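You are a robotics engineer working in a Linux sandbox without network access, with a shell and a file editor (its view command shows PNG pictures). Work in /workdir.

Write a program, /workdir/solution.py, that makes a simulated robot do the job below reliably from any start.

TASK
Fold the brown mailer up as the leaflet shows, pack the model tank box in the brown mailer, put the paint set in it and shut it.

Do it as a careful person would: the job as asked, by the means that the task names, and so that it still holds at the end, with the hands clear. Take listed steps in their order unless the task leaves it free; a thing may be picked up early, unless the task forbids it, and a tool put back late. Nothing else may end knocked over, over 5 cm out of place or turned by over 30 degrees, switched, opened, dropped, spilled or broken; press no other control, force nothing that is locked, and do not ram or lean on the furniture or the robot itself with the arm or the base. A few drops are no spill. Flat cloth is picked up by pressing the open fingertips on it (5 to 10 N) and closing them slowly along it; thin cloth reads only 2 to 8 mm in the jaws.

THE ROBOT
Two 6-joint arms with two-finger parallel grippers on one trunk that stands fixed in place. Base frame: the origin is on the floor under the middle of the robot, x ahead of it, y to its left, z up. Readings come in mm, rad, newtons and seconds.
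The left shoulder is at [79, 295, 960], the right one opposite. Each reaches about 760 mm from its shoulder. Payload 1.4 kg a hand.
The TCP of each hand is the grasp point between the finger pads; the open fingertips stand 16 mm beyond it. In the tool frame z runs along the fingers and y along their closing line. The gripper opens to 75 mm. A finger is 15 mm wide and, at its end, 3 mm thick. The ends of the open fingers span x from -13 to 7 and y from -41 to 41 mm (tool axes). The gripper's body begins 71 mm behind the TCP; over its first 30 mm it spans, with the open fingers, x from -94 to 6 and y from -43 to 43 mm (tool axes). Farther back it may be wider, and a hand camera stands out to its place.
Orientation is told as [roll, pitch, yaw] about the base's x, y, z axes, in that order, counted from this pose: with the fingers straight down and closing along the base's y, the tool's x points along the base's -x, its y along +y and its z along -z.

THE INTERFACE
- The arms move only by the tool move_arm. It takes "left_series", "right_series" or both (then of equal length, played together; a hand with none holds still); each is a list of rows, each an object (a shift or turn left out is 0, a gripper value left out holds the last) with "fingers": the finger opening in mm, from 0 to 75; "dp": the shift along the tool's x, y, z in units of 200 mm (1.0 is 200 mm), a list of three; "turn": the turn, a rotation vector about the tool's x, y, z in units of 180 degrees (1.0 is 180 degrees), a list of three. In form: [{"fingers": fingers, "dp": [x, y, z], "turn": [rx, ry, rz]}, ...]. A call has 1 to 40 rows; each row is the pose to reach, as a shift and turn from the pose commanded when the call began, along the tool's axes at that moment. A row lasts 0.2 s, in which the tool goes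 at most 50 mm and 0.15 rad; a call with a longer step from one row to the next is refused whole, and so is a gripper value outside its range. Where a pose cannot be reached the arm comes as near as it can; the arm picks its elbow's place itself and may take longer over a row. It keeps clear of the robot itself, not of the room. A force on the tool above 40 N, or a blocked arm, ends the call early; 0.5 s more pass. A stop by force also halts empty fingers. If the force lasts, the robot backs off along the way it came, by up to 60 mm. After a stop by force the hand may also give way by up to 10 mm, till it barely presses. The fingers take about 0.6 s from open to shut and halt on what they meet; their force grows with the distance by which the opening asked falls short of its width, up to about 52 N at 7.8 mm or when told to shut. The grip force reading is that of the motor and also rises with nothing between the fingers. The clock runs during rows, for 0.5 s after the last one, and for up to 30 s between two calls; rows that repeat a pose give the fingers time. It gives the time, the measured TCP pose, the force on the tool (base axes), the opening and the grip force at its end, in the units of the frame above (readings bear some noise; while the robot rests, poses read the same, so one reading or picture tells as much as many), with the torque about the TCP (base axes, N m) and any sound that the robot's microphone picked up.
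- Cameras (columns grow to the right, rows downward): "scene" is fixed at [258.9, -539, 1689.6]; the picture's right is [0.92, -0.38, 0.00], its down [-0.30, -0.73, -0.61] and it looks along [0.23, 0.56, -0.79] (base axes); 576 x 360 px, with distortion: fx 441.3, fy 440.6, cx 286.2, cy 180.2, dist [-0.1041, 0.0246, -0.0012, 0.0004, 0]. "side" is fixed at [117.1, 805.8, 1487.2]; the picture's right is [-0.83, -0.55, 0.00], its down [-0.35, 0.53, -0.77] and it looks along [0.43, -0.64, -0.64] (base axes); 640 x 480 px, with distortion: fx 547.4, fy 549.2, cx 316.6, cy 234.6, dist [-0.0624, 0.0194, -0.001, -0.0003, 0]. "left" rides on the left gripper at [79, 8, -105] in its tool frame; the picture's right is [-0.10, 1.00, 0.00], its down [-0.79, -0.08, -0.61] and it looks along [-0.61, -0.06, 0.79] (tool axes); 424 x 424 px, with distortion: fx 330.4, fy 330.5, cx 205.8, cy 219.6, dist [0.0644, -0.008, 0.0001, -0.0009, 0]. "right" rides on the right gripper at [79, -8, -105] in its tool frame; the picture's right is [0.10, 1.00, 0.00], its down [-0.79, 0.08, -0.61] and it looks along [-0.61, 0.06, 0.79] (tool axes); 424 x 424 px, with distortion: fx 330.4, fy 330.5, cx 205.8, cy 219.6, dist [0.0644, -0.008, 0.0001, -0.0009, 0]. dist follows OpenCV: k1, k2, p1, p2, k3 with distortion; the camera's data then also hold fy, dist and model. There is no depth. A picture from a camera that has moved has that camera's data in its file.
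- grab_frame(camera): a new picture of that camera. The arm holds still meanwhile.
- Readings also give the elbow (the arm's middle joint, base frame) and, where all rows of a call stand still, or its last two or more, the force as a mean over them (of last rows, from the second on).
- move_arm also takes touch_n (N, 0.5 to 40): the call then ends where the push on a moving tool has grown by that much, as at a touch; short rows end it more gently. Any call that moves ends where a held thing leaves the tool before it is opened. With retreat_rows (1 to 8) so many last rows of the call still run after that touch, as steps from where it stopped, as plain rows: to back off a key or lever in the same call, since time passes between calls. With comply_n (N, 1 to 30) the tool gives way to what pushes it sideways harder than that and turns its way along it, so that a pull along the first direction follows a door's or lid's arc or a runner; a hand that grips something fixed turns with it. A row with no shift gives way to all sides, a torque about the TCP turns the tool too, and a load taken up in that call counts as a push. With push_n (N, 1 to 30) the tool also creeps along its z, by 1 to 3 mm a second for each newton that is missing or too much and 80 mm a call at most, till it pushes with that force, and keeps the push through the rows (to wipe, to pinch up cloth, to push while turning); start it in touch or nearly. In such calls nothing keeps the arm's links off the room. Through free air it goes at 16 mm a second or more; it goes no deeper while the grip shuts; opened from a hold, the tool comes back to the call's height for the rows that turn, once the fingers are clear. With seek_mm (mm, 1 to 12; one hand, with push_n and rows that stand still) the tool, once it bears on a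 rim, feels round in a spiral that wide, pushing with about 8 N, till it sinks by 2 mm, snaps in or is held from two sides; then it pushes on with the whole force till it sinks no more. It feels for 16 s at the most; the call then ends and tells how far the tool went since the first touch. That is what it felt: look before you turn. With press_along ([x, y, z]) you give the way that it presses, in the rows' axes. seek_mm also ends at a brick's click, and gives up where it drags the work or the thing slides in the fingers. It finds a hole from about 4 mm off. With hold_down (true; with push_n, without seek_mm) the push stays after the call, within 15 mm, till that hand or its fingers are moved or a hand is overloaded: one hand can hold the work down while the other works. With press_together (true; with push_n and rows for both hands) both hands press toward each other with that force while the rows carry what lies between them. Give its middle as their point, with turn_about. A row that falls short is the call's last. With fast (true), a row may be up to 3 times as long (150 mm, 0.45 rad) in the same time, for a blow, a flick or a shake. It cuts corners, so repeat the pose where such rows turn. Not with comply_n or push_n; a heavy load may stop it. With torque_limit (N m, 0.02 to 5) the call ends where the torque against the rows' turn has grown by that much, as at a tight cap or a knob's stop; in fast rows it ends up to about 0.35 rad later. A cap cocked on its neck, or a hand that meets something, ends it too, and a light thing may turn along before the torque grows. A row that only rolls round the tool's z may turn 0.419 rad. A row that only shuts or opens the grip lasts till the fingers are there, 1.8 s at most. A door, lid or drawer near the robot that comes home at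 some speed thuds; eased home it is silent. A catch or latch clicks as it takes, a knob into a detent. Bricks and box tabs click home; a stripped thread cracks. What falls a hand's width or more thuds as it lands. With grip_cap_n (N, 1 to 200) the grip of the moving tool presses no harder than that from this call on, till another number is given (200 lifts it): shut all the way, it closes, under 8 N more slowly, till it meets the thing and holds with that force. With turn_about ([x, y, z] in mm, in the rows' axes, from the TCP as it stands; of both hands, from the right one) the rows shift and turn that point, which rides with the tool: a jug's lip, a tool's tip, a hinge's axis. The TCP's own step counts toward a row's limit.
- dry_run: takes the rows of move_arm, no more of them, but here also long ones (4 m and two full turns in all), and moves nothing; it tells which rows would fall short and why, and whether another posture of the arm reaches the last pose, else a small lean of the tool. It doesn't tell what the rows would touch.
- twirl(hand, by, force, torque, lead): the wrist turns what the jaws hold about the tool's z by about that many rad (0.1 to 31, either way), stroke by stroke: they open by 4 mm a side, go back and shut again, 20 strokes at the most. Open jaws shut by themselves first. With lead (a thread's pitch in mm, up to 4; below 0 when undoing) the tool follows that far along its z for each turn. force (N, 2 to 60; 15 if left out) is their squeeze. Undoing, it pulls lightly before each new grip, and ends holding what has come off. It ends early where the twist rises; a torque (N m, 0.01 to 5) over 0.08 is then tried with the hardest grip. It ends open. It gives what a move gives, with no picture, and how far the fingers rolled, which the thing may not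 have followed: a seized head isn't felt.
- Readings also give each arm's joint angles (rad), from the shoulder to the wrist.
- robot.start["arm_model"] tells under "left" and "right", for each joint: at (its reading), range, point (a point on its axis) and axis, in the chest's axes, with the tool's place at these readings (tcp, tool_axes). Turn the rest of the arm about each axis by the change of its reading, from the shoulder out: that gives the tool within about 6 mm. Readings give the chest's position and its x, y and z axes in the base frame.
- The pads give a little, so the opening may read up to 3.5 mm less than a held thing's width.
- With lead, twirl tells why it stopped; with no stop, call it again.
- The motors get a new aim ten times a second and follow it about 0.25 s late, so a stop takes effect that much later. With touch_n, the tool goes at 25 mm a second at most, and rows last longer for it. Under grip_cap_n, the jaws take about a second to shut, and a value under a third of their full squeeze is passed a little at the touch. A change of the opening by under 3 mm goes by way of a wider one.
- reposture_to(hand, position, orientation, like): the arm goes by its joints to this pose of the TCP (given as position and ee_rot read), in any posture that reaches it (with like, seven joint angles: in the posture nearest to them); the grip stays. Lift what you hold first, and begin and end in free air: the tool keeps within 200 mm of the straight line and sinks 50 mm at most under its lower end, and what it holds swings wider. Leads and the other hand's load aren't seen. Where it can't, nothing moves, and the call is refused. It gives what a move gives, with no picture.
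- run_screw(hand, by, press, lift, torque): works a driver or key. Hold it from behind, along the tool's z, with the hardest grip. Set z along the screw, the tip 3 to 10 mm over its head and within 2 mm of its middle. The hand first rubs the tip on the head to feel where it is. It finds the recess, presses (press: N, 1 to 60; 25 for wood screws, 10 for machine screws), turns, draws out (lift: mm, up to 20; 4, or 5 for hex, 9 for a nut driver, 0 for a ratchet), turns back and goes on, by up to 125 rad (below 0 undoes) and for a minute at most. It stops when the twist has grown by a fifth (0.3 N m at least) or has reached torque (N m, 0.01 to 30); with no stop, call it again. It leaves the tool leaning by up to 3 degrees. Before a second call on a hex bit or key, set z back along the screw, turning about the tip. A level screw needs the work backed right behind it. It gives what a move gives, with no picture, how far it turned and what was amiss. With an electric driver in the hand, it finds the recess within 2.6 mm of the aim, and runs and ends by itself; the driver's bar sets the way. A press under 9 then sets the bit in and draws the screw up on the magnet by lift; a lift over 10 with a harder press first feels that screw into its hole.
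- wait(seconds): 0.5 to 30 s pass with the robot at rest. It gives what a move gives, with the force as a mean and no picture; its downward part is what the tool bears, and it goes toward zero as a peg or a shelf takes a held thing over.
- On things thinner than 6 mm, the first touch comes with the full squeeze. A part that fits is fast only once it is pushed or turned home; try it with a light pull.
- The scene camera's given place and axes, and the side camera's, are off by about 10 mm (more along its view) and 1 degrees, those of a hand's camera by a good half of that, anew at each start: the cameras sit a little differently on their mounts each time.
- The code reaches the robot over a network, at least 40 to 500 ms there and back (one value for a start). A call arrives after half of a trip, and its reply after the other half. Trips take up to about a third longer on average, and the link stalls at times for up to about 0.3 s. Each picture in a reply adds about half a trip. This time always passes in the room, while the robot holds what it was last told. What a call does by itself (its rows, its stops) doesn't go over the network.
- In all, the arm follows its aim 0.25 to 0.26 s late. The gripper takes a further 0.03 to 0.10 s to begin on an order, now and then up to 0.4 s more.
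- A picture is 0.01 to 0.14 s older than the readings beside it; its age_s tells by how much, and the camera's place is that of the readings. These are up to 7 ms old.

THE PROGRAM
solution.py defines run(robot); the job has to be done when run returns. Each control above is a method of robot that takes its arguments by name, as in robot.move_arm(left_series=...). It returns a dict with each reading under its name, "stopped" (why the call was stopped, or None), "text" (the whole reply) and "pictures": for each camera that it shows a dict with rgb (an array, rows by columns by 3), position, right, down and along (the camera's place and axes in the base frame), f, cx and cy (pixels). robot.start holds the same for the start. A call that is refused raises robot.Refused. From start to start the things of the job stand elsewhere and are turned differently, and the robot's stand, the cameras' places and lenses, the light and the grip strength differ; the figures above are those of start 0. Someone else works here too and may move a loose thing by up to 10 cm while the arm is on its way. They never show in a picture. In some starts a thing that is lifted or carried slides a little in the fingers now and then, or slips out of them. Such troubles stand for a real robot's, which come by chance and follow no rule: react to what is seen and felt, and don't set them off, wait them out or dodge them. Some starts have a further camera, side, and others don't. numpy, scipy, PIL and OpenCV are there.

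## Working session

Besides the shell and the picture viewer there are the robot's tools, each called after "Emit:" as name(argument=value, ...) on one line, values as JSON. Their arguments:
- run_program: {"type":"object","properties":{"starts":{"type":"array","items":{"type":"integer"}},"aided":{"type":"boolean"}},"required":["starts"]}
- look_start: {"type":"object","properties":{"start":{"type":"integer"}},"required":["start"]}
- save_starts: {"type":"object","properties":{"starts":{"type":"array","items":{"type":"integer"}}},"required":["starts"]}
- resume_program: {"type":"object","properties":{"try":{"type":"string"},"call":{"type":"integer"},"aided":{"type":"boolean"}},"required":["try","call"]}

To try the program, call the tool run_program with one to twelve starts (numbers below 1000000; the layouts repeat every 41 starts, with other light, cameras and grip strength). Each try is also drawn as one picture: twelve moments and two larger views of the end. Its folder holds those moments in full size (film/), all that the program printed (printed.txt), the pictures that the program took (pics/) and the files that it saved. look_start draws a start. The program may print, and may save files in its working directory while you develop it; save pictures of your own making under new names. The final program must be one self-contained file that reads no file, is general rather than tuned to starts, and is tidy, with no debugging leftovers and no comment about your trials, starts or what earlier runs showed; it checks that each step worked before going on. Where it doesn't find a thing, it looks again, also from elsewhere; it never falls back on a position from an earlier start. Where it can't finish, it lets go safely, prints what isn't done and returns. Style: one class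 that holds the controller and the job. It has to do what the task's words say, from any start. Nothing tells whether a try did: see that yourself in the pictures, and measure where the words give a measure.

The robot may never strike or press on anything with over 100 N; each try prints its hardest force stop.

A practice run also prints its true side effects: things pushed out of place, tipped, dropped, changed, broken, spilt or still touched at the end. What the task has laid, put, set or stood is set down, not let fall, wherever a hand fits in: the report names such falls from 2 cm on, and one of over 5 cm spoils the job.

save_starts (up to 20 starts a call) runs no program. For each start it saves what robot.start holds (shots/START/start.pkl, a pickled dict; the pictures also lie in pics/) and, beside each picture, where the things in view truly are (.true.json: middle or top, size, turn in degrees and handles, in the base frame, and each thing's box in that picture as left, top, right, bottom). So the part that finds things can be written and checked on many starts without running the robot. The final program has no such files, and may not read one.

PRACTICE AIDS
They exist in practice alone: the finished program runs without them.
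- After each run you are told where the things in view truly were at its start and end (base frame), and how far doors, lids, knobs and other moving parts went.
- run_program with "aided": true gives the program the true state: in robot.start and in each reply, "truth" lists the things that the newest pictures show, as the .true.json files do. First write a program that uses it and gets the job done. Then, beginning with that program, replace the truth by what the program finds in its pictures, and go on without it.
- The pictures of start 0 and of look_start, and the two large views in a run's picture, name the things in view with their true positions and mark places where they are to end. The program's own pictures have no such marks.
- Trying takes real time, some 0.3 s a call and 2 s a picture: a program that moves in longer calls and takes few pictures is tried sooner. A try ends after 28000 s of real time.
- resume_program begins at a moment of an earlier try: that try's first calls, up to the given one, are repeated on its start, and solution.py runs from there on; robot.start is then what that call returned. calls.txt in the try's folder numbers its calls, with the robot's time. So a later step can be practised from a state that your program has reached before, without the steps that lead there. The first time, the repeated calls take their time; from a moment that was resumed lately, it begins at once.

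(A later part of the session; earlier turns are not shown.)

```bash
cd /workdir; cat src/a_head.py src/b_arm.py
```

```text
"""Folds the mailer blank, packs the tank box and the paint set in it and shuts it.

Mailer frame: u to the right, v towards the lid, z up from the underside of the base (mm).
Hand poses are written for the right hand in that frame and mirrored for the left one.
"""
import re
from collections import namedtuple

import cv2
import numpy as np
from scipy.ndimage import gaussian_filter, gaussian_filter1d, map_coordinates
from scipy.spatial.transform import Rotation

HANDS = ("left", "right")
SIDE = {"left": -1, "right": 1}
OTHER = {"left": "right", "right": "left"}
U, V, Z = np.eye(3)
TABLE = 750.0
CARD = 3.0
DOWN = np.diag([-1.0, 1.0, -1.0])               # the tool's axes at zero roll, pitch and yaw
JOINTS = [0, 1, 3, 4, 5, 6]
STIFFNESS = np.array([72.0, 68.0, 67.0, 11.5, 12.0, 10.0])      # N m / rad
SLACK = np.radians([0.18, 0.68, 0.40, 0.27, 0.34, 0.30])        # by which a joint trails its aim
FLEX = np.radians([0.0, 0.08, 0.15, 0.45, 0.0, 0.0])            # per N m, unseen by the readings
TIP = np.array([0.0, 0.0, 15.5])
POINT = np.array([5.0, 0.0, 15.3])              # the fingertips' leading corner
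WALL = 60.3
WING = 29.0                                     # the most that the wing is bent while it serves as a handle
# The hand's yaw, pitch, roll and swing while an ear passes 0, 25, 50 and 90 degrees.
EAR_TILTS = {"back": ((-30, -10, 10, 12), (51, 49, 47, 46), (0, 8, 20, 26), (-15, -10, 0, 0)),
             "front": ((0, 0, 0, 0), (45, 45, 45, 45), (4, 4, 4, -2), (0, 0, 0, 0))}

# Right half of the blank: name, parent, point on the crease, direction across it, outline.
# The outline runs anticlockwise from one end of the crease to the other.
PANELS = [
    ("front", "base", (0, -51.5), (0, -1), [(-86.5, -51.5), (-86.5, -111.8), (86.5, -111.8), (86.5, -51.5)]),
    ("back", "base", (0, 51.5), (0, 1), [(86.5, 51.5), (86.5, 112.4), (-86.5, 112.4), (-86.5, 51.5)]),
    ("lid", "back", (0, 112.4), (0, 1), [(77.2, 112.4), (77.2, 212.1), (-77.2, 212.1), (-77.2, 112.4)]),
    ("tuck", "lid", (0, 212.1), (0, 1), [(73, 212.1), (73, 250), (70.5, 259), (64, 265.4), (55, 268), (-55, 268),
                                         (-64, 265.4), (-70.5, 259), (-73, 250), (-73, 212.1)]),
    ("front ear", "front", (85, -80), (1, 0), [(85, -110), (109, -108.5), (133, -94), (133, -58), (130, -55), (85, -54.5)]),
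    ("back ear", "back", (85, 80), (1, 0), [(85, 54.5), (130, 55), (133, 58), (133, 94), (109, 108.5), (85, 110)]),
    ("outer", "base", (88.3, 0), (1, 0), [(88.3, -53), (149.4, -53), (149.4, 53), (88.3, 53)]),
    ("top", "outer", (149.4, 0), (1, 0), [(149.4, -49.2), (156.1, -49.2), (156.1, 49.2), (149.4, 49.2)]),
    ("inner", "top", (156.1, 0), (1, 0), [(156.1, -49), (216, -46), (216, 46), (156.1, 49)]),
    ("wing", "lid", (77.2, 160), (1, 0), [(77.2, 115), (90, 117.8), (100, 122.7), (110.3, 130.6), (120.3, 141.7),
                                          (130.2, 157), (130, 187.5), (77.2, 206.5)]),
]
BASE = [(-88.3, -51.5), (88.3, -51.5), (88.3, 51.5), (-88.3, 51.5)]

# Layout of the estimated state: joint zeros, camera mounts, the mailer's pose, its folds, one picture's own error.
ZERO = {"left": slice(0, 6), "right": slice(6, 12)}
MOUNT = {"left": slice(12, 18), "right": slice(18, 24), "scene": slice(24, 30), "side": slice(30, 36)}
POSE, FOLDS, WOBBLE = slice(36, 42), slice(42, 58), slice(58, 64)

Spot = namedtuple("Spot", "pose opening wrench")
Panel = namedtuple("Panel", "name parent pivot axis outline normals limits")


class Trouble(Exception):
    """A step did not go as planned."""


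def turn(axis, degrees):
    return cv2.Rodrigues(np.radians(degrees) * np.asarray(axis, float))[0]


def frame(rotation=np.eye(3), position=(0, 0, 0)):
    pose = np.eye(4)
    pose[:3, :3], pose[:3, 3] = rotation, position
    return pose


def screw(x):
    return frame(cv2.Rodrigues(np.array(x[:3], float))[0], x[3:6])


def rotvec(rotation):
    return Rotation.from_matrix(rotation).as_rotvec()


def carry(pose, points):
    return np.asarray(points, float) @ pose[:3, :3].T + pose[:3, 3]


def inverse(pose):
    return frame(pose[:3, :3].T, -pose[:3, :3].T @ pose[:3, 3])


def unit(vectors):
    vectors = np.asarray(vectors, float)
    return vectors / (np.linalg.norm(vectors, axis=-1, keepdims=True) + 1e-12)


def polar(degrees):
    return np.cos(np.radians(degrees)), np.sin(np.radians(degrees))


def near_pad(gap):
    """The tip of the pad on the -v side of a hand whose camera is towards +u."""
    return POINT + (0, gap / 2, 0)


def far_pad(gap):
    return POINT - (0, gap / 2, 0)


class MailerJob:
    def __init__(self, robot):
        self.robot = robot
        self.reading = robot.start
        self.arms = {hand: self.arm_model(hand) for hand in HANDS}
        self.aim = {hand: self.read_pose(hand) for hand in HANDS}
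        self.joints = {hand: self.read_joints(hand) for hand in HANDS}
        self.drift = {hand: np.zeros(6) for hand in HANDS}
        self.wrench = {hand: np.zeros(6) for hand in HANDS}
        self.opening = {hand: 75.0 for hand in HANDS}
        self.panels = self.cut_panels()
        self.index = {panel.name: k for k, panel in enumerate(self.panels)}
        self.marks = self.edge_marks()
        self.state = np.zeros(64)
        self.spread = np.diag(np.r_[[0.04] * 12, ([0.012] * 3 + [5, 5, 8]) * 2, ([0.02] * 3 + [10, 10, 15]) * 2,
                                    [1e-4] * 28] ** 2)
        self.obstacles = []

    # ------------------------------------------------------------------ the arms

    def arm_model(self, hand):
        model, start = self.robot.start["arm_model"][hand], self.robot.start
        chest = frame(np.array(start["chest axes"], float).T, start["chest position"])
        tool = frame(Rotation.from_matrix(np.array(model["tool_axes"]).T).as_matrix(), model["tcp"])
        return {"axes": unit(np.array(model["axis"])[JOINTS] @ chest[:3, :3].T),
                "points": carry(chest, np.array(model["point"])[JOINTS]), "tool": chest @ tool,
                "at": np.array(model["at"])[JOINTS], "range": np.array(model["range"])[JOINTS]}

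    def read_pose(self, hand):
        rotation = Rotation.from_euler("xyz", self.reading[hand + "_ee_rot"]).as_matrix() @ DOWN
        return frame(rotation, self.reading[hand + "_position"])

    def read_joints(self, hand):
        return np.array(self.reading[hand + "_joint angles"], float)[JOINTS]

    def chain(self, hand, joints):
        """The tool's pose and each joint's axis and place, by the robot's own model."""
        arm, link, axes, points = self.arms[hand], np.eye(4), [], []
        for axis, point, angle in zip(arm["axes"], arm["points"], joints - arm["at"]):
            axes.append(link[:3, :3] @ axis)
            points.append(carry(link, point))
            rotation = cv2.Rodrigues(axis * angle)[0]
            link = link @ frame(rotation, point - rotation @ point)
        return link @ arm["tool"], np.array(axes), np.array(points)

    def true_chain(self, hand, joints):
        """As chain, with the calibrated joint zeros and the sag under the arm's weight."""
        tool, axes, points = self.chain(hand, joints)
        weights = np.array([[1, 1, 0, 0, 0, 0], [1, 1, 1, 0, 0, 0], [1] * 6]) * np.array([[0.012], [0.008], [0.008]])
        levers = np.array([points[2], points[3], carry(tool, (-40, 0, -140))])[:, None] - points
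        load = ((levers[..., 0] * axes[:, 1] - levers[..., 1] * axes[:, 0]) * weights).sum(0)
        return self.chain(hand, joints + self.state[ZERO[hand]] + FLEX * load)

    def tool(self, hand):
        return self.true_chain(hand, self.read_joints(hand))[0]

    def solve(self, hand, pose, joints=None):
        """Joint readings that truly bring the tool to the pose, and their least margin to a joint's end."""
        if joints is None:
            bearing = SIDE[hand] * np.arctan2(*(pose[:2, 3] - self.arms[hand]["points"][0, :2])[::-1])
            roll = SIDE[hand] * np.arctan2(pose[1, 0] + pose[0, 1], pose[1, 1] - pose[0, 0])
            joints = np.array([bearing, 0.4, 1.6, 1.0, 1.57, (bearing + roll + np.pi) % (2 * np.pi) - np.pi])
        for _ in range(40):
            tool, axes, points = self.true_chain(hand, joints)
            error = np.r_[pose[:3, 3] - tool[:3, 3], 200 * rotvec(pose[:3, :3] @ tool[:3, :3].T)]
            if np.linalg.norm(error) < 0.05:
                ends = self.arms[hand]["range"]
                return joints, min((joints - ends[:, 0]).min(), (ends[:, 1] - joints).min())
            jacobian = np.vstack([np.cross(axes, tool[:3, 3] - points).T, 200 * axes.T])
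            step = np.linalg.solve(jacobian.T @ jacobian + 10 * np.eye(6), jacobian.T @ error)
            joints = joints + step / max(1.0, np.abs(step).max() / 0.4)
        return joints, -1.0

    @staticmethod
    def spot(base, point, rotation, opening, at=TIP, push=(0, 0, 0)):
        """The hand with its point `at` on `point`, pushing there; given in the frame `base`, which may be a mirrored one."""
        axes, lever = base[:3, :3], rotation @ np.asarray(at, float)
        pose = frame(axes @ rotation @ np.diag([1.0, np.sign(np.linalg.det(axes)), 1.0]), carry(base, point - lever))
        force = axes @ np.asarray(push, float)
        return Spot(pose, opening, np.r_[force, np.cross(axes @ lever, force) / 1000])

    def here(self, hand, shift=(0, 0, 0), opening=None):
        """Where the hand is meant to be now, shifted along the base's axes."""
        pose = frame(position=shift) @ self.true_chain(hand, self.joints[hand])[0]
        return Spot(pose, self.opening[hand] if opening is None else opening, np.zeros(6))

    def move(self, pace=30.0, rest=0, cap=None, **paths):
        """Takes the hands through their spots in straight lines, by up to `pace` mm a row."""
        paths = {hand: [path] if isinstance(path, Spot) else path for hand, path in paths.items()}
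        last = {hand: self.here(hand)._replace(wrench=self.wrench[hand]) for hand in paths}
        joints = {hand: self.joints[hand] for hand in paths}
        tracks = {hand: [] for hand in paths}
        for k in range(max(map(len, paths.values()))):
            goal = {hand: path[min(k, len(path) - 1)] for hand, path in paths.items()}
            steps = {hand: inverse(last[hand].pose) @ goal[hand].pose for hand in paths}
            count = int(max(max(np.linalg.norm(step[:3, 3]) / pace, np.linalg.norm(rotvec(step[:3, :3])) / 0.12,
                                np.linalg.norm((goal[hand].wrench - last[hand].wrench)[:3]) / 8)
                            for hand, step in steps.items())) + 1
            for hand, step in steps.items():
                for part in np.arange(1, count + 1) / count:
                    pose = last[hand].pose @ screw(part * np.r_[rotvec(step[:3, :3]), step[:3, 3]])
                    joints[hand], margin = self.solve(hand, pose, joints[hand])
                    if margin < 0.01:
                        raise Trouble(f"the {hand} hand cannot reach {np.round(pose[:3, 3])}")
                    wrench = (1 - part) * last[hand].wrench + part * goal[hand].wrench
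                    tracks[hand].append((joints[hand], goal[hand].opening, wrench))
            last = goal
        self.play({hand: track + track[-1:] * rest for hand, track in tracks.items()}, cap)

    def land(self, hand, goal):
        """Sets the hand down on the spot first and only then loads it; gives by how much higher it came to rest."""
        self.move(pace=8, rest=1, **{hand: Spot(frame(position=-4 * Z) @ goal.pose, goal.opening, np.zeros(6))})
        rise = float(np.clip(self.tool(hand)[2, 3] - goal.pose[2, 3], -4, 4))
        self.move(rest=1, **{hand: goal._replace(pose=frame(position=rise * Z) @ goal.pose)})
        return rise

    def leave(self, hand, *path, pace=15):
        """Unloads the hand where it is, and only then moves it away."""
        self.move(pace=pace, **{hand: [self.here(hand)] * 2 + list(path)})

    def play(self, tracks, cap=None):
        """Runs joint tracks, aiming beyond them by what the joints' friction and the wanted push take up."""
        aims = {}
        for hand, track in tracks.items():
            before, drift, aims[hand] = self.joints[hand], self.drift[hand], []
            for joints, opening, wrench in track:
                drift = np.clip(drift + 3 * (joints - before), -SLACK, SLACK)
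                tool, axes, points = self.chain(hand, joints)
                torques = np.cross(axes, tool[:3, 3] - points) @ wrench[:3] / 1000 + axes @ wrench[3:]
                ends = self.arms[hand]["range"]
                aim = np.clip(joints + drift + torques / STIFFNESS, ends[:, 0] + 0.012, ends[:, 1] - 0.012)
                aims[hand].append(self.chain(hand, aim)[0])
                before = joints
            self.joints[hand], self.opening[hand], self.wrench[hand] = track[-1]
            self.drift[hand] = drift
        rows, last = [], dict(self.aim)
        for k in range(len(track)):
            steps = {hand: inverse(last[hand]) @ aims[hand][k] for hand in tracks}
            steps = {hand: np.r_[rotvec(step[:3, :3]), step[:3, 3]] for hand, step in steps.items()}
            count = int(max(max(np.linalg.norm(s[:3]) / 0.148, np.linalg.norm(s[3:]) / 49.5) for s in steps.values())) + 1
            rows += [{hand: (last[hand] @ screw(steps[hand] * n / count), tracks[hand][k][1]) for hand in tracks}
                     for n in range(1, count + 1)]
            last = {hand: aims[hand][k] for hand in tracks}
        for first in range(0, len(rows), 40):
            self.send(rows[first:first + 40], cap)

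    def send(self, rows, cap):
        orders = {} if cap is None else {"grip_cap_n": cap}
        for hand in rows[0]:
            steps = [(inverse(self.aim[hand]) @ row[hand][0], row[hand][1]) for row in rows]
            orders[hand + "_series"] = [{"fingers": float(opening), "dp": (step[:3, 3] / 200).tolist(),
                                         "turn": (rotvec(step[:3, :3]) / np.pi).tolist()} for step, opening in steps]
        self.reading = self.robot.move_arm(**orders)
        cause = self.reading["stopped"]
        done = int(re.search(r"row (\d+)", cause + " row 1")[1]) if cause else len(rows)
        self.aim.update({hand: pose for hand, (pose, _) in rows[done - 1].items()})
        if not cause and "out of reach" not in self.reading["text"]:
            return
        for hand in [hand for hand in HANDS if f"{hand} hand" in (cause or "")] or rows[0]:
            self.aim[hand] = self.read_pose(hand)
        if cause and "left the tool" in cause and len(rows) > 1:
            return self.send(rows[max(done - 1, 1):], cap)
        for hand in rows[0]:
            self.joints[hand], self.drift[hand], self.wrench[hand] = self.read_joints(hand), np.zeros(6), np.zeros(6)
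        raise Trouble(f"a move was cut short: {cause or 'a pose was out of reach'}")

    def anchor(self, hand):
        """If a hand in free air is well off its aim, the aim has been lost in a stop; gives it anew, absolutely."""
        aim = self.aim[hand]
        if np.linalg.norm(self.chain(hand, self.joints[hand])[0][:3, 3] - self.read_pose(hand)[:3, 3]) > 7:
            angles = Rotation.from_matrix(aim[:3, :3] @ DOWN).as_euler("xyz")
            self.reading = self.robot.reposture_to(hand=hand, position=aim[:3, 3].tolist(), orientation=angles.tolist(),
                                                   like=self.reading[hand + "_joint angles"])

    def settle(self, *hands):
        """Nudges hands in free air until they are within a millimetre or so of where they are meant to be."""
        for _ in range(2):
            tracks = {}
            for hand in hands:
                wanted, joints = self.joints[hand], self.read_joints(hand)
                miss = self.chain(hand, wanted)[0][:3, 3] - self.chain(hand, joints)[0][:3, 3]
                if np.linalg.norm(miss) > 1.3:
                    error, lead = wanted - joints, self.drift[hand] + wanted - joints
                    lead = np.where(lead * error > 0, np.maximum(abs(lead), 0.7 * SLACK), SLACK) * np.sign(error)
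                    tracks[hand] = np.where(abs(error) > 0.001, lead, self.drift[hand])
            if not tracks:
                return
            self.drift.update(tracks)
            self.send([{hand: (self.chain(hand, self.joints[hand] + lead)[0], self.opening[hand])
                        for hand, lead in tracks.items()}], None)

    def grip(self, hand, opening, cap=None, rest=0):
        self.play({hand: [(self.joints[hand], opening, self.wrench[hand])] * (1 + rest)}, cap)
        return self.reading[hand + "_opening"]

    # ------------------------------------------------------------------ keeping clear

    @staticmethod
    def hull(hand, opening):
        """Balls (x, y, z, radius) in tool axes that make up the hand."""
        rows = [(14, -3, 1.5), (5, -11, 2.5), (-4, -18, 3), (-16, -25, 4), (-30, -33, 5.5), (-45, -45, 7.5), (-62, -70, 10)]
        balls = [(x, side * (opening / 2 + r), z, r) for z, far, r in rows for side in (-1, 1)
                 for x in np.linspace(far, 7 - r, 2 + int(-far / 12))]
        balls += [(x, y, -86, 15) for x in np.linspace(-79, -9, 5) for y in (-28, -9, 9, 28)]
        balls += [(-44, 0, z, 35) for z in (-130, -160, -190)]
        balls += [(x, -8 * SIDE[hand], -105, r) for x, r in ((15, 12), (35, 12), (55, 12), (82, 24))]
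        return np.array(balls, float)

    def balls(self, hand, joints, opening):
        """The hand, wrist and forearm as balls in the base frame."""
        tool, axes, points = self.true_chain(hand, joints)
        hull = self.hull(hand, opening)
        wrist = points[4] - axes[4] * ((points[4] - points[3]) @ axes[4])
        arm = [np.r_[wrist + axes[4] * d, 35] for d in (-67, -33, 0, 33, 67)] + [np.r_[points[3], 54]]
        arm += [np.r_[points[3] + (points[2] - points[3]) * part, 32] for part in np.linspace(0.2, 1, 6)]
        return np.vstack([np.c_[carry(tool, hull[:, :3]), hull[:, 3]], arm])

    def card_gaps(self, balls):
        """For each panel, how far the nearest ball is from it."""
        gaps = []
        for panel, pose in zip(self.panels, self.panel_poses()):
            local = carry(inverse(pose), balls[:, :3])
            beside = np.maximum((local[:, :2] @ panel.normals.T - panel.limits).max(1), 0)
            gaps.append((np.hypot(beside, local[:, 2] - CARD / 2) - balls[:, 3]).min() - CARD / 2)
        return np.array(gaps)

    def room_gap(self, balls):
        """How far the balls are from the robot's own platform and from the things that stand about."""
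        gaps = []
        for pose, half in self.obstacles + [(frame(position=(0, 0, 840)), (172, 450, 25))]:
            beyond = np.maximum(np.abs(carry(inverse(pose), balls[:, :3])) - half, 0)
            gaps.append((np.linalg.norm(beyond, axis=1) - balls[:, 3]).min())
        return min(gaps)

    @staticmethod
    def arm_gap(one, two):
        return (np.linalg.norm(one[:, None, :3] - two[:, :3], axis=2) - one[:, 3:] - two[:, 3]).min()

    def gaps(self, hand, joints, opening):
        balls, other = self.balls(hand, joints, opening), OTHER[hand]
        return np.array([(balls[:, 2] - balls[:, 3]).min() - TABLE, self.card_gaps(balls).min(), self.room_gap(balls),
                         self.arm_gap(balls, self.balls(other, self.joints[other], self.opening[other]))])

    def route(self, hand, goal):
        """A joint track to the goal that keeps clear of everything: straight if it can be, else by way of higher poses."""
        start, (end, margin) = self.joints[hand], self.solve(hand, goal.pose)
        if margin < 0.01:
            raise Trouble(f"the {hand} hand cannot reach {np.round(goal.pose[:3, 3])}")
        openings = (self.opening[hand], goal.opening)
        ends = [self.gaps(hand, joints, opening) for joints, opening in zip((start, end), openings)]

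        def lifted(joints, rise, back):
            pose = self.true_chain(hand, joints)[0]
            inward = unit((self.arms[hand]["points"][0] - pose[:3, 3]) * (1, 1, 0))
            found, margin = self.solve(hand, frame(position=rise * Z + back * inward) @ pose, joints)
            return found if margin > 0.02 else None

        def leg(first, second):
            reach = np.linalg.norm(self.chain(hand, second)[0][:3, 3] - self.chain(hand, first)[0][:3, 3])
            return list(np.linspace(first, second, int(max(reach / 40, np.abs(second - first).max() / 0.12)) + 2)[1:])

        best = (-np.inf, None)
        for rise, back in ((0, 0), (40, 0), (80, 20), (60, 80), (130, 40), (110, 120), (200, 100), (180, 180)):
            vias = [lifted(joints, rise, back) for joints in (start, end)] if rise else []
            stops = [start] + [via for via in vias if via is not None] + [end]
            track = sum((leg(a, b) for a, b in zip(stops, stops[1:])), [])
            places = np.array([self.chain(hand, joints)[0][:3, 3] for joints in [start] + track])
            slack = np.inf
            for joints, place in zip(track, places[1:]):
                away = np.linalg.norm(place - places[[0, -1]], axis=1)
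                wanted = np.minimum(22, np.min([gap - 3 + 0.15 * d for gap, d in zip(ends, away)], axis=0))
                slack = min(slack, (self.gaps(hand, joints, goal.opening) - wanted).min())
                if slack < best[0]:
                    break
            if slack > best[0]:
                best = (slack, track)
            if slack >= 0:
                break
        if best[0] < -12:
            raise Trouble(f"the {hand} hand finds no clear way")
        return [(joints, goal.opening, np.zeros(6)) for joints in best[1]]

    def travel(self, **goals):
        """Takes the hands through free air to their goals, together where they stay apart."""
        tracks = {hand: self.route(hand, goal) for hand, goal in goals.items()}
        count = max(map(len, tracks.values()))
        tracks = {hand: track + track[-1:] * (count - len(track)) for hand, track in tracks.items()}
        if len(tracks) == 2 and min(self.arm_gap(self.balls("left", *a[:2]), self.balls("right", *b[:2]))
                                    for a, b in zip(tracks["left"], tracks["right"])) < 20:
            for hand, goal in goals.items():
                self.travel(**{hand: goal})
        else:
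            self.play({hand: track + track[-1:] for hand, track in tracks.items()})
            for hand in goals:
                self.anchor(hand)
```

```bash
cd /workdir; cat src/c_model.py src/d_see.py
```

```text
    # ------------------------------------------------------------------ the mailer's model

    @staticmethod
    def cut_panels():
        def panel(name, parent, pivot, across, outline):
            outline = np.array(outline, float)
            normals = unit((np.roll(outline, -1, 0) - outline) @ [[0, -1], [1, 0]])
            return Panel(name, parent, np.r_[pivot, CARD / 2], np.array([across[1], -across[0], 0.0]), outline, normals,
                         (normals * outline).sum(1))

        panels = [panel("base", None, (0, 0), (0, 0), BASE)] + [panel(*row) for row in PANELS[:4]]
        middle = [p.name for p in panels]
        for hand, side in SIDE.items():
            for name, parent, pivot, across, outline in PANELS[4:]:
                flip = np.array([side, 1])
                panels.append(panel(f"{hand} {name}", parent if parent in middle else f"{hand} {parent}",
                                    flip * pivot, flip * across, (flip * outline)[::side]))
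        return panels

    def box(self):
        return frame(Rotation.from_euler("xyz", self.state[POSE][:3]).as_matrix(), self.state[POSE][3:])

    def side(self, hand, pose=None):
        """The mailer's frame with u towards that hand."""
        return (self.box() if pose is None else pose) @ np.diag([SIDE[hand], 1.0, 1.0, 1.0])

    def crease(self, name, towards, poses=None):
        """A frame on the panel's crease that rides with its parent: u along it, the way of `towards`; v across it."""
        panel = self.panels[self.index[name]]
        pose = (self.panel_poses() if poses is None else poses)[self.index[panel.parent]]
        along = panel.axis * np.sign(pose[:3, :3] @ panel.axis @ towards)
        return pose @ frame(np.array([along, np.cross(Z, panel.axis), Z]).T, panel.pivot * (1, 1, 0))

    def fold(self, name):
        return np.degrees(self.state[FOLDS][self.index[name] - 1])

    def panel_poses(self):
        """For each panel, the pose that takes the flat blank's coordinates to the base frame."""
        poses = [self.box()]
        for panel, angle in zip(self.panels[1:], self.state[FOLDS]):
            rotation = cv2.Rodrigues(panel.axis * angle)[0]
            poses.append(poses[self.index[panel.parent]] @ frame(rotation, panel.pivot - rotation @ panel.pivot))
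        return np.array(poses)

    def restart(self, where, values, deviations):
        """Sets part of the state anew, unrelated to all that is known."""
        where = np.arange(len(self.state))[where]
        self.state[where] = values
        self.spread[where, :] = self.spread[:, where] = 0
        self.spread[where, where] = np.square(deviations)

    def expect(self, name, degrees, doubt):
        self.restart(FOLDS.start + self.index[name] - 1, np.radians(degrees), np.radians(doubt))

    def place(self, pose, doubt):
        """Takes the mailer to lie on the table about there."""
        yaw = np.arctan2(pose[1, 0], pose[0, 0])
        self.restart(POSE, [0, 0, yaw, pose[0, 3], pose[1, 3], TABLE], [1e-3, 1e-3, doubt / 150, doubt, doubt, 0.1])

    def edge_marks(self):
        """Points along the cut edges and the creases: panel, place, direction out of the panel, whether a crease."""
        marks = []
        for k, panel in enumerate(self.panels[1:], 1):
            corners = panel.outline
            for n, (first, second) in enumerate(zip(corners, np.roll(corners, -1, 0))):
                count = max(1, int(np.linalg.norm(second - first) / 5))
                for part in (np.arange(count) + 0.5) / count:
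                    point, crease = first + part * (second - first), n == len(corners) - 1
                    beyond = point + 2.5 * panel.normals[n]
                    joined = any((p.normals @ beyond < p.limits).all() for p in self.panels)
                    notch = np.hypot(point[0], point[1] + 112) < 13
                    slot = abs(abs(point[0]) - 88) < 3 and abs(point[1]) < 14 or abs(point[0]) > 215 and abs(point[1]) < 12
                    rim = crease and panel.name.endswith(("top", "inner"))
                    if (crease or not joined) and not (notch or slot or rim):
                        marks.append((k, *point, *panel.normals[n], crease))
        marks = np.array(marks)
        flat = np.zeros((len(marks), 1))
        owners = marks[:, 0].astype(int)
        moved = np.eye(len(self.panels), dtype=bool)
        for k, panel in enumerate(self.panels[1:], 1):
            moved[k] |= moved[self.index[panel.parent]]
        return {"panel": owners, "point": np.c_[marks[:, 1:3], flat + CARD / 2], "out": np.c_[marks[:, 3:5], flat],
                "crease": marks[:, 5] > 0, "moved": moved[owners, 1:]}

    # ------------------------------------------------------------------ seeing

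    def snap(self, camera):
        return self.prepare(camera, self.robot.grab_frame(camera=camera)["pictures"][camera])

    def prepare(self, camera, picture):
        axes = Rotation.from_matrix(np.array([picture[key] for key in ("right", "down", "along")]).T).as_matrix()
        shot = {"camera": camera, "pose": frame(axes, picture["position"]), "rgb": picture["rgb"],
                "focal": np.array([picture["f"], picture.get("fy", picture["f"])]),
                "centre": np.array([picture["cx"], picture["cy"]]), "dist": np.array(picture.get("dist", np.zeros(5)))}
        if camera in HANDS:
            shot.update(joints=self.read_joints(camera), opening=self.opening[camera],
                        pose=inverse(self.read_pose(camera)) @ shot["pose"])
        colour = gaussian_filter(picture["rgb"].astype(np.float32), (0.7, 0.7, 0))
        red, green, blue = colour.transpose(2, 0, 1)
        shot.update(red=red, brown=red - blue, card=(red - blue > 0.28 * red) & (green > 0.6 * red) & (red > 45))
        return shot

    def camera_pose(self, shot):
        """The camera's true pose, and how each of its unknowns would move it (turn, shift at the origin)."""
        camera, twists = shot["camera"], np.zeros((len(self.state), 6))
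        pose = shot["pose"]
        if camera in HANDS:
            tool, axes, points = self.true_chain(camera, shot["joints"])
            twists[ZERO[camera]] = np.c_[axes, np.cross(points, axes)]
            pose = tool @ pose
        for where in (MOUNT[camera], WOBBLE):
            pose = pose @ screw(self.state[where])
            axes = pose[:3, :3].T
            twists[where] = np.block([[axes, np.cross(pose[:3, 3], axes)], [np.zeros((3, 3)), axes]])
        return pose, twists

    @staticmethod
    def project(shot, pose, points):
        local = carry(inverse(pose), points)
        x, y = (local[..., k] / np.maximum(local[..., 2], 1.0) for k in (0, 1))
        k1, k2, p1, p2, _ = shot["dist"]
        r2 = np.minimum(x * x + y * y, 1.5)
        radial = 1 + k1 * r2 + k2 * r2 * r2
        return np.stack([x * radial + 2 * p1 * x * y + p2 * (r2 + 2 * x * x),
                         y * radial + 2 * p2 * x * y + p1 * (r2 + 2 * y * y)], -1) * shot["focal"] + shot["centre"]

    @staticmethod
    def sample(image, pixels):
        return map_coordinates(image, [pixels[..., 1], pixels[..., 0]], order=1, mode="nearest")

    def learn_fingertips(self, shot):
        """Finds the two open fingertips in a hand's picture, which tells where its camera sits."""
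        where, level = MOUNT[shot["camera"]], np.median(shot["red"][shot["card"]]) if shot["card"].any() else 150
        tips = np.array([(6.0, side * (shot["opening"] / 2 + 1.4), 14.0) for side in (-1, 1)])

        def pixels(mount):
            return self.project(shot, shot["pose"] @ screw(mount), tips)

        for k, guess in enumerate(pixels(self.state[where])):
            left, top = np.maximum(guess.astype(int) - (35, 40), 0)
            window = cv2.resize(shot["red"][top:top + 90, left:left + 70], None, fx=4, fy=4, interpolation=cv2.INTER_CUBIC)
            finger = np.percentile(window[-60:], 10)
            dark = cv2.morphologyEx((window < (finger + level) / 2).astype(np.uint8), cv2.MORPH_OPEN, np.ones((7, 7)))
            labels = cv2.connectedComponents(dark)[1]
            rows, columns = np.nonzero((labels == np.bincount(labels[-1], dark[-1]).argmax()) & (dark > 0))
            if len(rows) < 2000 or rows.min() < 8 or np.ptp(columns[rows < rows.min() + 28]) > 50:
                continue
            seen = np.array([columns[rows < rows.min() + 8].mean() - 1.5, rows.min() - 2]) / 4 + (left, top)
            now = pixels(self.state[where])[k]
            slope = np.zeros((2, len(self.state)))
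            slope[:, where] = np.array([(pixels(self.state[where] + d)[k] - now) / 1e-4 for d in 1e-4 * np.eye(6)]).T
            doubt = slope @ self.spread @ slope.T + 0.7 ** 2 * np.eye(2)
            if (seen - now) @ np.linalg.solve(doubt, seen - now) < 20:
                gain = self.spread @ slope.T @ np.linalg.inv(doubt)
                self.state += gain @ (seen - now)
                self.spread -= gain @ slope @ self.spread

    def place_marks(self, eye, chosen=slice(None)):
        """The marks in the base frame, on the face that is turned to the eye, with their directions out and along."""
        poses = self.panel_poses()[self.marks["panel"][chosen]]
        points = np.einsum("nij,nj->ni", poses[:, :3, :3], self.marks["point"][chosen]) + poses[:, :3, 3]
        out, face = np.einsum("nij,nj->ni", poses[:, :3, :3], self.marks["out"][chosen]), poses[:, :3, 2]
        face = face * np.sign(((eye - points) * face).sum(1))[:, None]
        return points + face * CARD / 2, out, face

    def hidden(self, eye, points):
        """Which points some panel hides from the eye."""
        hidden = np.zeros(len(points), bool)
        for panel, pose in zip(self.panels, self.panel_poses()):
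            start, ends = carry(inverse(pose), eye), carry(inverse(pose), points)
            part = (CARD / 2 - start[2]) / (ends[:, 2] - start[2] + 1e-9)
            hits = start[:2] + part[:, None] * (ends[:, :2] - start[:2])
            hidden |= (part > 0) & (part < 1) & ((hits @ panel.normals.T - panel.limits).max(1) < 0)
        return hidden

    def find_edges(self, shot, reach):
        """Looks across each mark in view for its edge; gives the marks, the edges' pixels and their normals."""
        pose = self.camera_pose(shot)[0]
        points, out, face = self.place_marks(pose[:3, 3])
        pixels = self.project(shot, pose, points)
        normals = unit((self.project(shot, pose, points + np.cross(face, out)) - pixels) @ [[0, -1], [1, 0]])
        normals *= np.sign(((self.project(shot, pose, points + out) - pixels) * normals).sum(1))[:, None]
        size = np.array(shot["red"].shape[::-1])
        seen = ((points - pose[:3, 3]) @ pose[:3, 2] > 30) & (np.abs(pixels - size / 2) < size / 2 - 3).all(1)
        chosen = np.nonzero(seen & ~self.hidden(pose[:3, 3], points))[0]
        steps = np.arange(-reach - 8, reach + 8.01, 0.5)
        lines = pixels[chosen, None] + normals[chosen, None] * steps[:, None]
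        inside = (np.abs(lines - size / 2) < size / 2 - 3).all(-1)
        brown, red = self.sample(shot["brown"], lines), self.sample(shot["red"], lines)
        level = np.median(shot["brown"][shot["card"]]) if shot["card"].any() else 50.0
        score = -2 * gaussian_filter1d(brown, 1.5, order=1, axis=1) / level
        score *= (np.roll(brown, 8, 1) > 0.6 * level) & (np.roll(brown, -12, 1) < 0.5 * level) & (np.roll(red, -14, 1) > 75)
        valley = 150 * gaussian_filter1d(np.log(red + 1), 4, order=2, axis=1) * (brown.min(1) > 0.55 * level)[:, None]
        score = np.where(self.marks["crease"][chosen, None], valley * (reach <= 8), score)
        score *= (np.abs(steps) <= reach) & np.roll(inside, -14, 1) & np.roll(inside, 8, 1)
        best = (score * (1 - 0.3 * np.abs(steps) / reach)).argmax(1).clip(1, len(steps) - 2)
        before, peak, after = (score[np.arange(len(best)), best + k] for k in (-1, 0, 1))
        offsets = steps[best] + 0.5 * np.clip(0.5 * (before - after) / (before - 2 * peak + after - 1e-9), -0.5, 0.5)
        found = (peak > 0.08) & (np.abs(offsets) < reach - 0.3)
        chosen = chosen[found]
        return chosen, pixels[chosen] + normals[chosen] * offsets[found, None], normals[chosen]

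    def edge_errors(self, shot, chosen, edges, normals):
        """How far the marks lie from their edges (pixels), and how that changes with the state."""
        pose, twists = self.camera_pose(shot)
        points = self.place_marks(pose[:3, 3], chosen)[0]
        pixels = self.project(shot, pose, points)
        slopes = np.stack([((self.project(shot, pose, points + 0.01 * axis) - pixels) * normals).sum(1) / 0.01
                           for axis in np.eye(3)], 1)
        poses = self.panel_poses()
        axes = np.array([poses[0][:3, 0], poses[0][:3, 1], Z])
        twists = -twists
        twists[POSE] = np.block([[axes, np.cross(poses[0][:3, 3], axes)], [np.zeros((3, 3)), np.eye(3)]])
        for k, (panel, link) in enumerate(zip(self.panels[1:], poses[1:]), FOLDS.start):
            axis = link[:3, :3] @ panel.axis
            twists[k] = np.r_[axis, np.cross(carry(link, panel.pivot), axis)]
        jacobian = np.c_[np.cross(points, slopes), slopes] @ twists.T
        jacobian[:, FOLDS] *= self.marks["moved"][chosen]
        return ((pixels - edges) * normals).sum(1), jacobian

    def fit(self, shot, reaches):
        """Draws the state towards the edges in the picture; gives the number of marks that then lie on an edge."""
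        self.restart(WOBBLE, 0, [0.004] * 3 + [0.9] * 3)
        prior, knowledge = self.state.copy(), np.linalg.inv(self.spread)
        for reach in reaches:
            edges, scale = self.find_edges(shot, reach), max(0.8, reach / 4)
            for _ in range(3):
                errors, jacobian = self.edge_errors(shot, *edges)
                weights = 1 / (scale ** 2 + errors ** 2)
                curvature = knowledge + jacobian.T @ (jacobian * weights[:, None])
                self.state -= np.linalg.solve(curvature, jacobian.T @ (errors * weights) + knowledge @ (self.state - prior))
        self.spread = np.linalg.inv(curvature)
        return int((np.abs(errors) < 1.2).sum())
```

```bash
cd /workdir; cat src/e_job.py src/z_tail.py
```

```text
    # ------------------------------------------------------------------ small moves

    @staticmethod
    def tilted(yaw, pitch, roll=0, swing=0):
        """Tool axes: fingers down and the camera `yaw` degrees from +u; the wrist then leant to +u, to -v, swung about z."""
        return turn(Z, swing) @ turn(U, roll) @ turn(V, pitch) @ turn(Z, yaw) @ np.diag([1.0, -1.0, -1.0])

    @staticmethod
    def flap(along, radius, degrees, outside=0.0):
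        """A point of a panel folded that far, in its crease's frame, and the way that folds it further."""
        c, s = polar(degrees)
        return np.array([along, radius * c + outside * s, CARD / 2 + radius * s - outside * c]), np.array([0, -s, c])

    def supposing(self, **folds):
        """The panels' poses if these creases stood at these angles."""
        kept = self.state.copy()
        for name, degrees in folds.items():
            self.state[FOLDS.start + self.index[name.replace("_", " ")] - 1] = np.radians(degrees)
        poses, self.state = self.panel_poses(), kept
        return poses

    def outside(self, base, name, u, v, depth, folds):
        """A point off the panel's outer face (u, v as on the blank's right half) and its inward normal, in that frame."""
        pose = inverse(base) @ self.supposing(**folds)[self.index[name]]
        return carry(pose, (-u if name.startswith("left") else u, v, -depth)), pose[:3, 2]

    def mark_room(self, edge):
        """Notes the table's front edge, and keeps the arms off the leaflet, which leans at the back beside the blank."""
        beside = self.box()[1, 3]
        self.edge, self.lane = edge, np.clip(beside, -105, 90)
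        foot = frame(turn(V, 36), (edge + 305, beside + 400, TABLE))
        self.obstacles = [(foot @ frame(position=(50, 0, 165)), (50, 290, 165))]

    def site(self, yaw, nearest, margin):
        """A place for the mailer, no nearer to the robot than `nearest` and `margin` behind the table's edge."""
        return frame(turn(Z, yaw + 0.04 * self.lane), (max(nearest, self.edge + margin), self.lane, TABLE))

    def park(self, *hands):
        self.travel(**{hand: Spot(frame(turn(Z, SIDE[hand] * 60) @ DOWN, (300, -SIDE[hand] * 300, 940)), 75, np.zeros(6))
                       for hand in hands})

    def hold_down(self, hand, u, v, pitch, opening):
        """Pins the card to the table with both open fingertips."""
        base, rotation = self.side(hand), self.tilted(0, pitch)
        self.travel(**{hand: self.spot(base, (u, v, 25), rotation, opening, POINT)})
        self.land(hand, self.spot(base, (u, v, CARD), rotation, opening, POINT, -11 * Z))

    def check_grip(self, hand, what):
        if not 0.8 < self.reading[hand + "_opening"] < 6:
            raise Trouble(f"the {hand} hand missed {what}")

    def lift_off(self, hand, rise=30):
        self.leave(hand, self.here(hand, rise * Z))

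    def drag(self, target):
        """Slides the blank to the target under two fingertips."""
        now = self.box()
        spin = np.degrees(rotvec(target[:3, :3] @ now[:3, :3].T))[2]
        middle = (now[:3, 3] + target[:3, 3]) / 2
        hand = "left" if middle[1] > 0 else "right"
        way = (self.arms[hand]["points"][0] - middle) * SIDE[hand]
        bearing = np.degrees(np.arctan2(way[1], way[0]))
        first, last = (self.side(hand, frame(turn(Z, bearing + part * spin), pose[:3, 3]))
                       for part, pose in ((-0.5, now), (0.5, target)))
        rotation, point, press = self.tilted(0, 15), CARD * Z, -9 * Z
        self.travel(**{hand: self.spot(first, 25 * Z, rotation, 75, POINT)})
        point = point + Z * self.land(hand, self.spot(first, point, rotation, 75, POINT, press))
        pull = 4 * unit(-carry(inverse(last), now[:3, 3]))
        for _ in range(3):
            self.move(pace=15, rest=1, **{hand: self.spot(last, point, rotation, 75, POINT, press + pull)})
            miss = carry(inverse(last) @ self.tool(hand), POINT) * (1, 1, 0)
            if np.linalg.norm(miss) < 5:
                break
            pull = pull - 0.12 * miss
        self.lift_off(hand)
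        self.place(target, 10)
        return hand

    def within_reach(self, hand, spot):
        """The spot, drawn towards the middle of the hand's range until the arm is at ease there."""
        way = np.array([350, -SIDE[hand] * 150, 880]) - spot.pose[:3, 3]
        for part in np.linspace(0, 1, 9):
            nearer = spot._replace(pose=frame(position=part * way) @ spot.pose)
            joints, margin = self.solve(hand, nearer.pose)
            if margin > 0.15 and self.room_gap(self.balls(hand, joints, spot.opening)) > 30:
                break
        return nearer

    def look(self, hand, u=120, v=-20, z=110):
        self.travel(**{hand: self.within_reach(hand, self.spot(self.side(hand), (u, v, z), self.tilted(0, 10, 10), 75))})
        return self.fit(self.snap(hand), (40, 25, 15, 8, 5, 3, 3))

    def calibrate(self):
        """Each hand looks at the flat blank from several postures, which gives its joint zeros and its camera's mount."""
        base = frame(turn(Z, -90), self.box()[:3, 3])
        views = [((110, 0, 120), 0, 10, 15), ((95, -10, 90), -80, 15, 15), ((110, 20, 80), 0, 35, -25),
                 ((110, 0, 90), -45, 5, 35), ((100, 30, 110), 30, 30, 25)]
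        for n, (point, *angles) in enumerate(views):
            self.travel(**{hand: self.within_reach(hand, self.spot(self.side(hand, base), point, self.tilted(*angles), 75))
                           for hand in HANDS})
            for hand in HANDS:
                shot = self.snap(hand)
                self.learn_fingertips(shot)
                self.fit(shot, (45, 35, 25, 15, 8, 5, 3, 3) if n < 2 else (20, 12, 6, 3, 3))

    # ------------------------------------------------------------------ the long walls

    def pry_front(self, hand):
        """One fingertip pins the base behind the crease, the other presses on the front wall's edge and rolls it up."""
        crease, point, span = self.crease("front", SIDE[hand] * -V), np.array([35, -8, CARD]), WALL + 8
        pitch = 10 if self.fold("front") < 8 else 35

        def spot(roll, opening, gap, press=12, rise=0):
            return self.spot(crease, point + rise * Z, self.tilted(0, pitch, roll), opening, near_pad(gap), -press * Z)

        self.travel(**{hand: spot(-3, 75, 75, 0, 20 + self.fold("front") / 2)})
        self.settle(hand)
        point[2] += self.land(hand, spot(-3, 75, 75))
        self.move(cap=13, rest=3, **{hand: spot(-3, span - 22, span - 2)})
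        gap = self.reading[hand + "_opening"]
        roll = max([26] + [roll for roll in range(28, 42, 2) if self.solve(hand, spot(roll, 75, gap).pose)[1] > 0.24])
        self.move(**{hand: spot(roll, span - 22, gap)})
        self.move(rest=2, cap=200, **{hand: spot(roll - 6, 75, gap, 0)})
        self.move(pace=15, **{hand: spot(10, 75, span, 0, 35)})

    def swing_front(self, hand, target):
        """The far pad swings the front wall up by its edge; the hand grips it, slides the blank home and bends it far in."""
        crease, start = self.crease("front", SIDE[hand] * -V), self.fold("front")
        shallow = min(14, self.flap(0, WALL, start, 1.5)[0][2] - 7)

        def at_edge(degrees, force=0, squeeze=0, shift=(0, 0, 0)):
            point, onward = self.flap(38, WALL, degrees, 1.5)
            depth = np.interp(degrees, (40, 70), (shallow, 30)) * np.r_[0, polar(78)]
            return self.spot(crease, point - depth + shift, self.tilted(0, 35, -12), 45, far_pad(45),
                             force * onward + squeeze * np.cross(U, onward))

        def gripping(degrees, gap=3, opening=0, push=(0, 0, 0), radius=30):
            point = self.flap(38, radius, degrees, 1.5)[0]
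            return self.spot(crease, point, self.tilted(0, 35, degrees - 90), opening, far_pad(gap), push)

        self.hold_down(OTHER[hand], 45, 4, 38, 62)
        self.travel(**{hand: at_edge(start, shift=(0, 10, 22))})
        self.move(pace=10, **{hand: at_edge(start, shift=(0, 7, 0))})
        self.settle(hand)
        self.move(rest=2, **{hand: at_edge(start, squeeze=3)})
        self.move(pace=8, **{hand: [at_edge(a, 3.5 * min(1, (a - start) / 25), np.interp(a, (35, 60), (3, 0)))
                                    for a in np.linspace(start, 70, 7)]})
        self.move(pace=8, rest=3, **{hand: [gripping(78, 25, 25, -3 * V), gripping(78, 10, 10, -2 * V), gripping(78)]})
        self.check_grip(hand, "the front wall")
        self.lift_off(OTHER[hand])
        self.park(OTHER[hand])
        self.move(pace=10, **{hand: gripping(96)})
        self.place(target, 8)
        crease = self.crease("front", SIDE[hand] * -V)
        self.move(pace=15, **{hand: gripping(96)})
        bends = [gripping(degrees, push=-5 * Z) for degrees in (105, 115, 121, 127, 133)]
        self.move(pace=10, rest=1, **{hand: [spot for spot in bends if self.solve(hand, spot.pose)[1] > 0.14]})
        self.move(pace=10, **{hand: [gripping(degrees, push=-2 * Z) for degrees in (110, 92)]})
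        self.grip(hand, 36, rest=2)
        self.move(**{hand: gripping(92, 3, 36, radius=85)})
        self.expect("front", 66, 8)

    def take_wing(self):
        """The left hand tips the blank up by its front wall, and the right one takes the lid's wing between its fingers."""
        crease = self.crease("right wing", -U)

        def under(v, z, gap=45, opening=45):
            return self.spot(crease, (-12, v, z), self.tilted(0, 20, WING - 90), opening, far_pad(gap))

        self.travel(right=under(72, 28))
        self.move(pace=10, right=under(66, 5), left=self.on_front("left", rise=1, roll=6))
        self.settle("right")
        self.move(pace=6, right=[under(46, 5), under(38, 7), under(29, 11)])
        self.move(pace=6, left=self.on_front("left", press=7))
        self.move(pace=8, cap=14, rest=5, right=[under(28, 14, 20, 20), under(29, 15, 3, 0)])
        self.check_grip("right", "the lid's wing")

    def lift_back(self):
        """The right hand lifts the lid by its wing until the back wall's crease has given."""
        def holding(back, lid, force):
            poses = self.supposing(back=back, lid=lid)
            spot = self.spot(self.crease("right wing", -U - Z, poses), self.flap(-12, 33, WING, 1.5)[0],
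                             self.tilted(0, 20 - 0.65 * min(back, 70), WING - 90), 0, far_pad(3))
            return spot._replace(wrench=np.r_[force * poses[self.index["back"]][:3, 2], 0, 0, 0])

        self.hold_down("left", 45, -10, 38, 52)
        self.move(pace=15, right=[holding(back, min(back / 3, 8), min(1.6, back / 20)) for back in range(8, 89, 10)])
        self.move(pace=15, right=[holding(68, 5, 1), holding(44, 0, 0)])
        self.grip("right", 30, cap=200, rest=2)
        self.move(right=Spot(self.here("right").pose @ frame(position=-45 * Z), 30, np.zeros(6)))
        self.lift_off("left")
        self.expect("back", 42, 10)
        self.expect("right wing", 15, 6)

    def behind_lid(self, degrees, radius=111, pitch=62, force=0, along=62, gap=0, inward=0):
        """The right hand's shut fingers at the outer face of the back wall or the lid."""
        point, onward = self.flap(along, radius, degrees, 2 + gap + 8 * max(0, polar(degrees)[0]))
        return self.spot(self.crease("back", -V), point, self.tilted(-90, pitch), 0, (7, 0, 15),
                         force * onward + inward * np.cross(U, onward))

    def press_back(self, force):
        """Pushes the back wall over and presses it far down, so that it springs back to nearly upright."""
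        start = self.fold("back")
        self.hold_down("left", 165, 0, 41, 75)
        beside = self.behind_lid(start, along=147, gap=12)
        self.travel(right=beside._replace(pose=frame(position=30 * Z) @ beside.pose))
        self.move(pace=15, right=[beside, self.behind_lid(start, along=102, gap=10), self.behind_lid(start, gap=12)])
        self.move(pace=12, right=[self.behind_lid(b, force=2.5 * part, inward=2 * part)
                                  for b, part in np.linspace((start, 0), (100, 1), 6)])
        down = [(112, 102, 58, 2.9), (122, 88, 52, 3.5), (130, 68, 45, 4.7), (136, 52, 39, 6.5), (144, 44, 35, 9),
                (150, 43, 35, 13), (154, 42, 35, force)]
        self.move(pace=10, rest=1, right=[self.behind_lid(*row, inward=1.5) for row in down])
        up = [(146, 46, 35, 6), (138, 52, 38, 2.5), (125, 58, 45, 1.5), (110, 66, 54, 0.8), (95, 72, 62), (80, 75, 62),
              (80, 85, 62, 0, 150, 10)]
        self.move(pace=12, right=[self.behind_lid(*row) for row in up])
        self.lift_off("left")
        self.expect("back", 86, 6)
        for hand in HANDS:
            self.expect(f"{hand} back ear", -18, 10)

    def nudge_back(self):
        """Brings the back wall as far forward as its crease will keep it."""
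        start = self.fold("back")
        self.travel(right=self.behind_lid(start, along=150, gap=16))
        self.move(pace=15, right=[self.behind_lid(start, gap=16)] + [self.behind_lid(b, force=0.5) for b in (85, 99)]
                  + [self.behind_lid(84, gap=10), self.behind_lid(84, along=150, gap=12)])
        self.expect("back", 86, 3)

    def on_front(self, hand, gap=3, opening=0, press=0, rise=0, roll=0):
        """The hand astride the front wall; with a roll, the mailer is tipped up about that hand's side."""
        base = self.side(hand) @ frame(position=88 * U) @ frame(turn(V, roll), (0, 0, rise)) @ frame(position=-88 * U)
        point = (38, -49.5 + min(4, gap - 3), CARD if self.fold(hand + " outer") < 45 else 26)
        return self.spot(base, point, self.tilted(0, 33), opening, far_pad(gap), -press * Z)

    def hold_front(self, hand):
        """Stands the front wall upright between the fingers, which from then on hold the whole mailer."""
        self.travel(**{hand: self.on_front(hand, 52, 52, rise=75)})
        self.move(pace=15, **{hand: self.on_front(hand, 52, 52, rise=15)})
        self.settle(hand)
        press = 6 if self.fold(hand + " outer") < 45 else 0
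        self.move(pace=8, rest=1, **{hand: self.on_front(hand, 52, 52, rise=-press / 2)})
        self.move(pace=4, cap=200, rest=3, **{hand: [self.on_front(hand, gap, gap, press) for gap in (52, 40, 30, 20, 12)]
                                              + [self.on_front(hand, press=press)]})
        self.check_grip(hand, "the front wall")
        self.expect("front", 90, 2)

    def carry_to(self, hand, target):
        """The hand that holds the front wall slides the mailer to the target."""
        self.move(**{hand: self.on_front(hand, rise=3)})
        self.place(target, 5)
        self.move(pace=15, **{hand: self.on_front(hand, rise=3)})
        self.settle(hand)
        self.move(rest=1, **{hand: self.on_front(hand, press=6)})

    def drop_front(self, hand):
        self.leave(hand)
        self.grip(hand, 24, rest=2)
        self.lift_off(hand, 80)

    # ------------------------------------------------------------------ the sides

    def fold_ear(self, hand, wall):
        """The shut fingers stroke the ear round, low down, until it lies against its wall."""
        base, name = self.side(hand), f"{hand} {wall} ear"
        start = self.fold(name)

        def spot(degrees, force=0, gap=0, shift=(0, 0, 0)):
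            point, onward = self.outside(base, name, np.interp(degrees, (20, 60), (128, 125)), 65 if wall == "back" else -65,
                                         gap + 2 + 3 * abs(polar(degrees)[1]), {name: degrees})
            rotation = self.tilted(*(np.interp(degrees, (0, 25, 50, 90), angles) for angles in EAR_TILTS[wall]))
            return self.spot(base, np.r_[point[:2], 15] + shift, rotation, 0, (3, 0, 15), force * onward * (1, 1, 0))

        self.travel(**{hand: spot(start, gap=14, shift=(30, 0, 35))})
        self.move(pace=12, **{hand: spot(start, gap=14)})
        self.settle(hand)
        self.move(pace=10, rest=1, **{hand: [spot(degrees, np.interp(degrees - start, (0, 20, 190), (0, 1, 1.8)))
                                             for degrees in np.linspace(start, 170, 11)]})
        self.move(pace=12, **{hand: [spot(150, 0.8), spot(125, 0.3), spot(100), spot(80), spot(70, 0, 5, (25, 0, 25))]})
        self.expect(name, 92, 10)

    def roll_side(self, hand):
        """Sweeps the side flap up and over the ears, then pinches it and draws it down until its tab clicks."""
        crease, holder = self.crease(hand + " outer", -U), OTHER[hand]

        def spot(point, axis=90, gap=0, opening=None, push=(0, 0, 0)):
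            return self.spot(crease, point, self.tilted(0, 25, axis - 90), gap if opening is None else opening,
                             (2, gap / 2 + 2, 15.3), push)

        def flap(outer, top, inner, radius):
            folds = {hand + " outer": outer, hand + " top": top, hand + " inner": inner}
            return self.outside(crease, hand + " inner", 156 + radius, -10, 0, folds)

        self.travel(**{hand: spot((10, 142, 30), 40)})
        self.move(pace=10, **{hand: spot((10, 140, 7), 40), holder: self.on_front(holder, rise=2, roll=4)})
        self.settle(hand)
        self.move(pace=8, **{hand: spot((10, 116, 7), 40)})
        self.move(pace=8, **{holder: self.on_front(holder, press=7)})
        sweep = []
        for folds in ((15, 6, 6), (40, 10, 10), (65, 14, 14), (86, 20, 20), (88, 40, 38), (88, 55, 45)):
            point, onward = flap(*folds, 42)
            if sum(folds) < 53:
                point = flap(*folds, 60)[0] - 20 * np.r_[0, polar(53)]
            sweep.append(spot(point, np.clip(sum(folds) - 30, 40, 90), 70 * (sum(folds) > 160), push=0.7 * onward))
        self.move(pace=15, **{hand: sweep})
        down = [flap(*folds, 45)[0] for folds in ((88, 65, 60), (90, 75, 72), (90, 85, 82))]
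        self.move(pace=10, rest=2, **{hand: [spot(point, gap=min(70, -0.5 - point[1])) for point in down]
                                      + [spot((10, -10, 28), gap=gap) for gap in (16, 12)]})
        self.move(pace=10, rest=5, cap=200, **{hand: spot((10, -10, 28), gap=9, opening=0)})
        self.grip(hand, 0, cap=4, rest=3)
        self.move(pace=4, rest=2, **{hand: spot((10, -10, 6), gap=9, opening=0)})
        self.leave(hand)
        self.grip(hand, 28, cap=200, rest=2)
        self.lift_off(hand, 80)
        for name, degrees in (("outer", 90), ("top", 80), ("inner", 98), ("front ear", 90), ("back ear", 90)):
            self.expect(f"{hand} {name}", degrees, 5)


def run(robot):
    MailerJob(robot).run()
```

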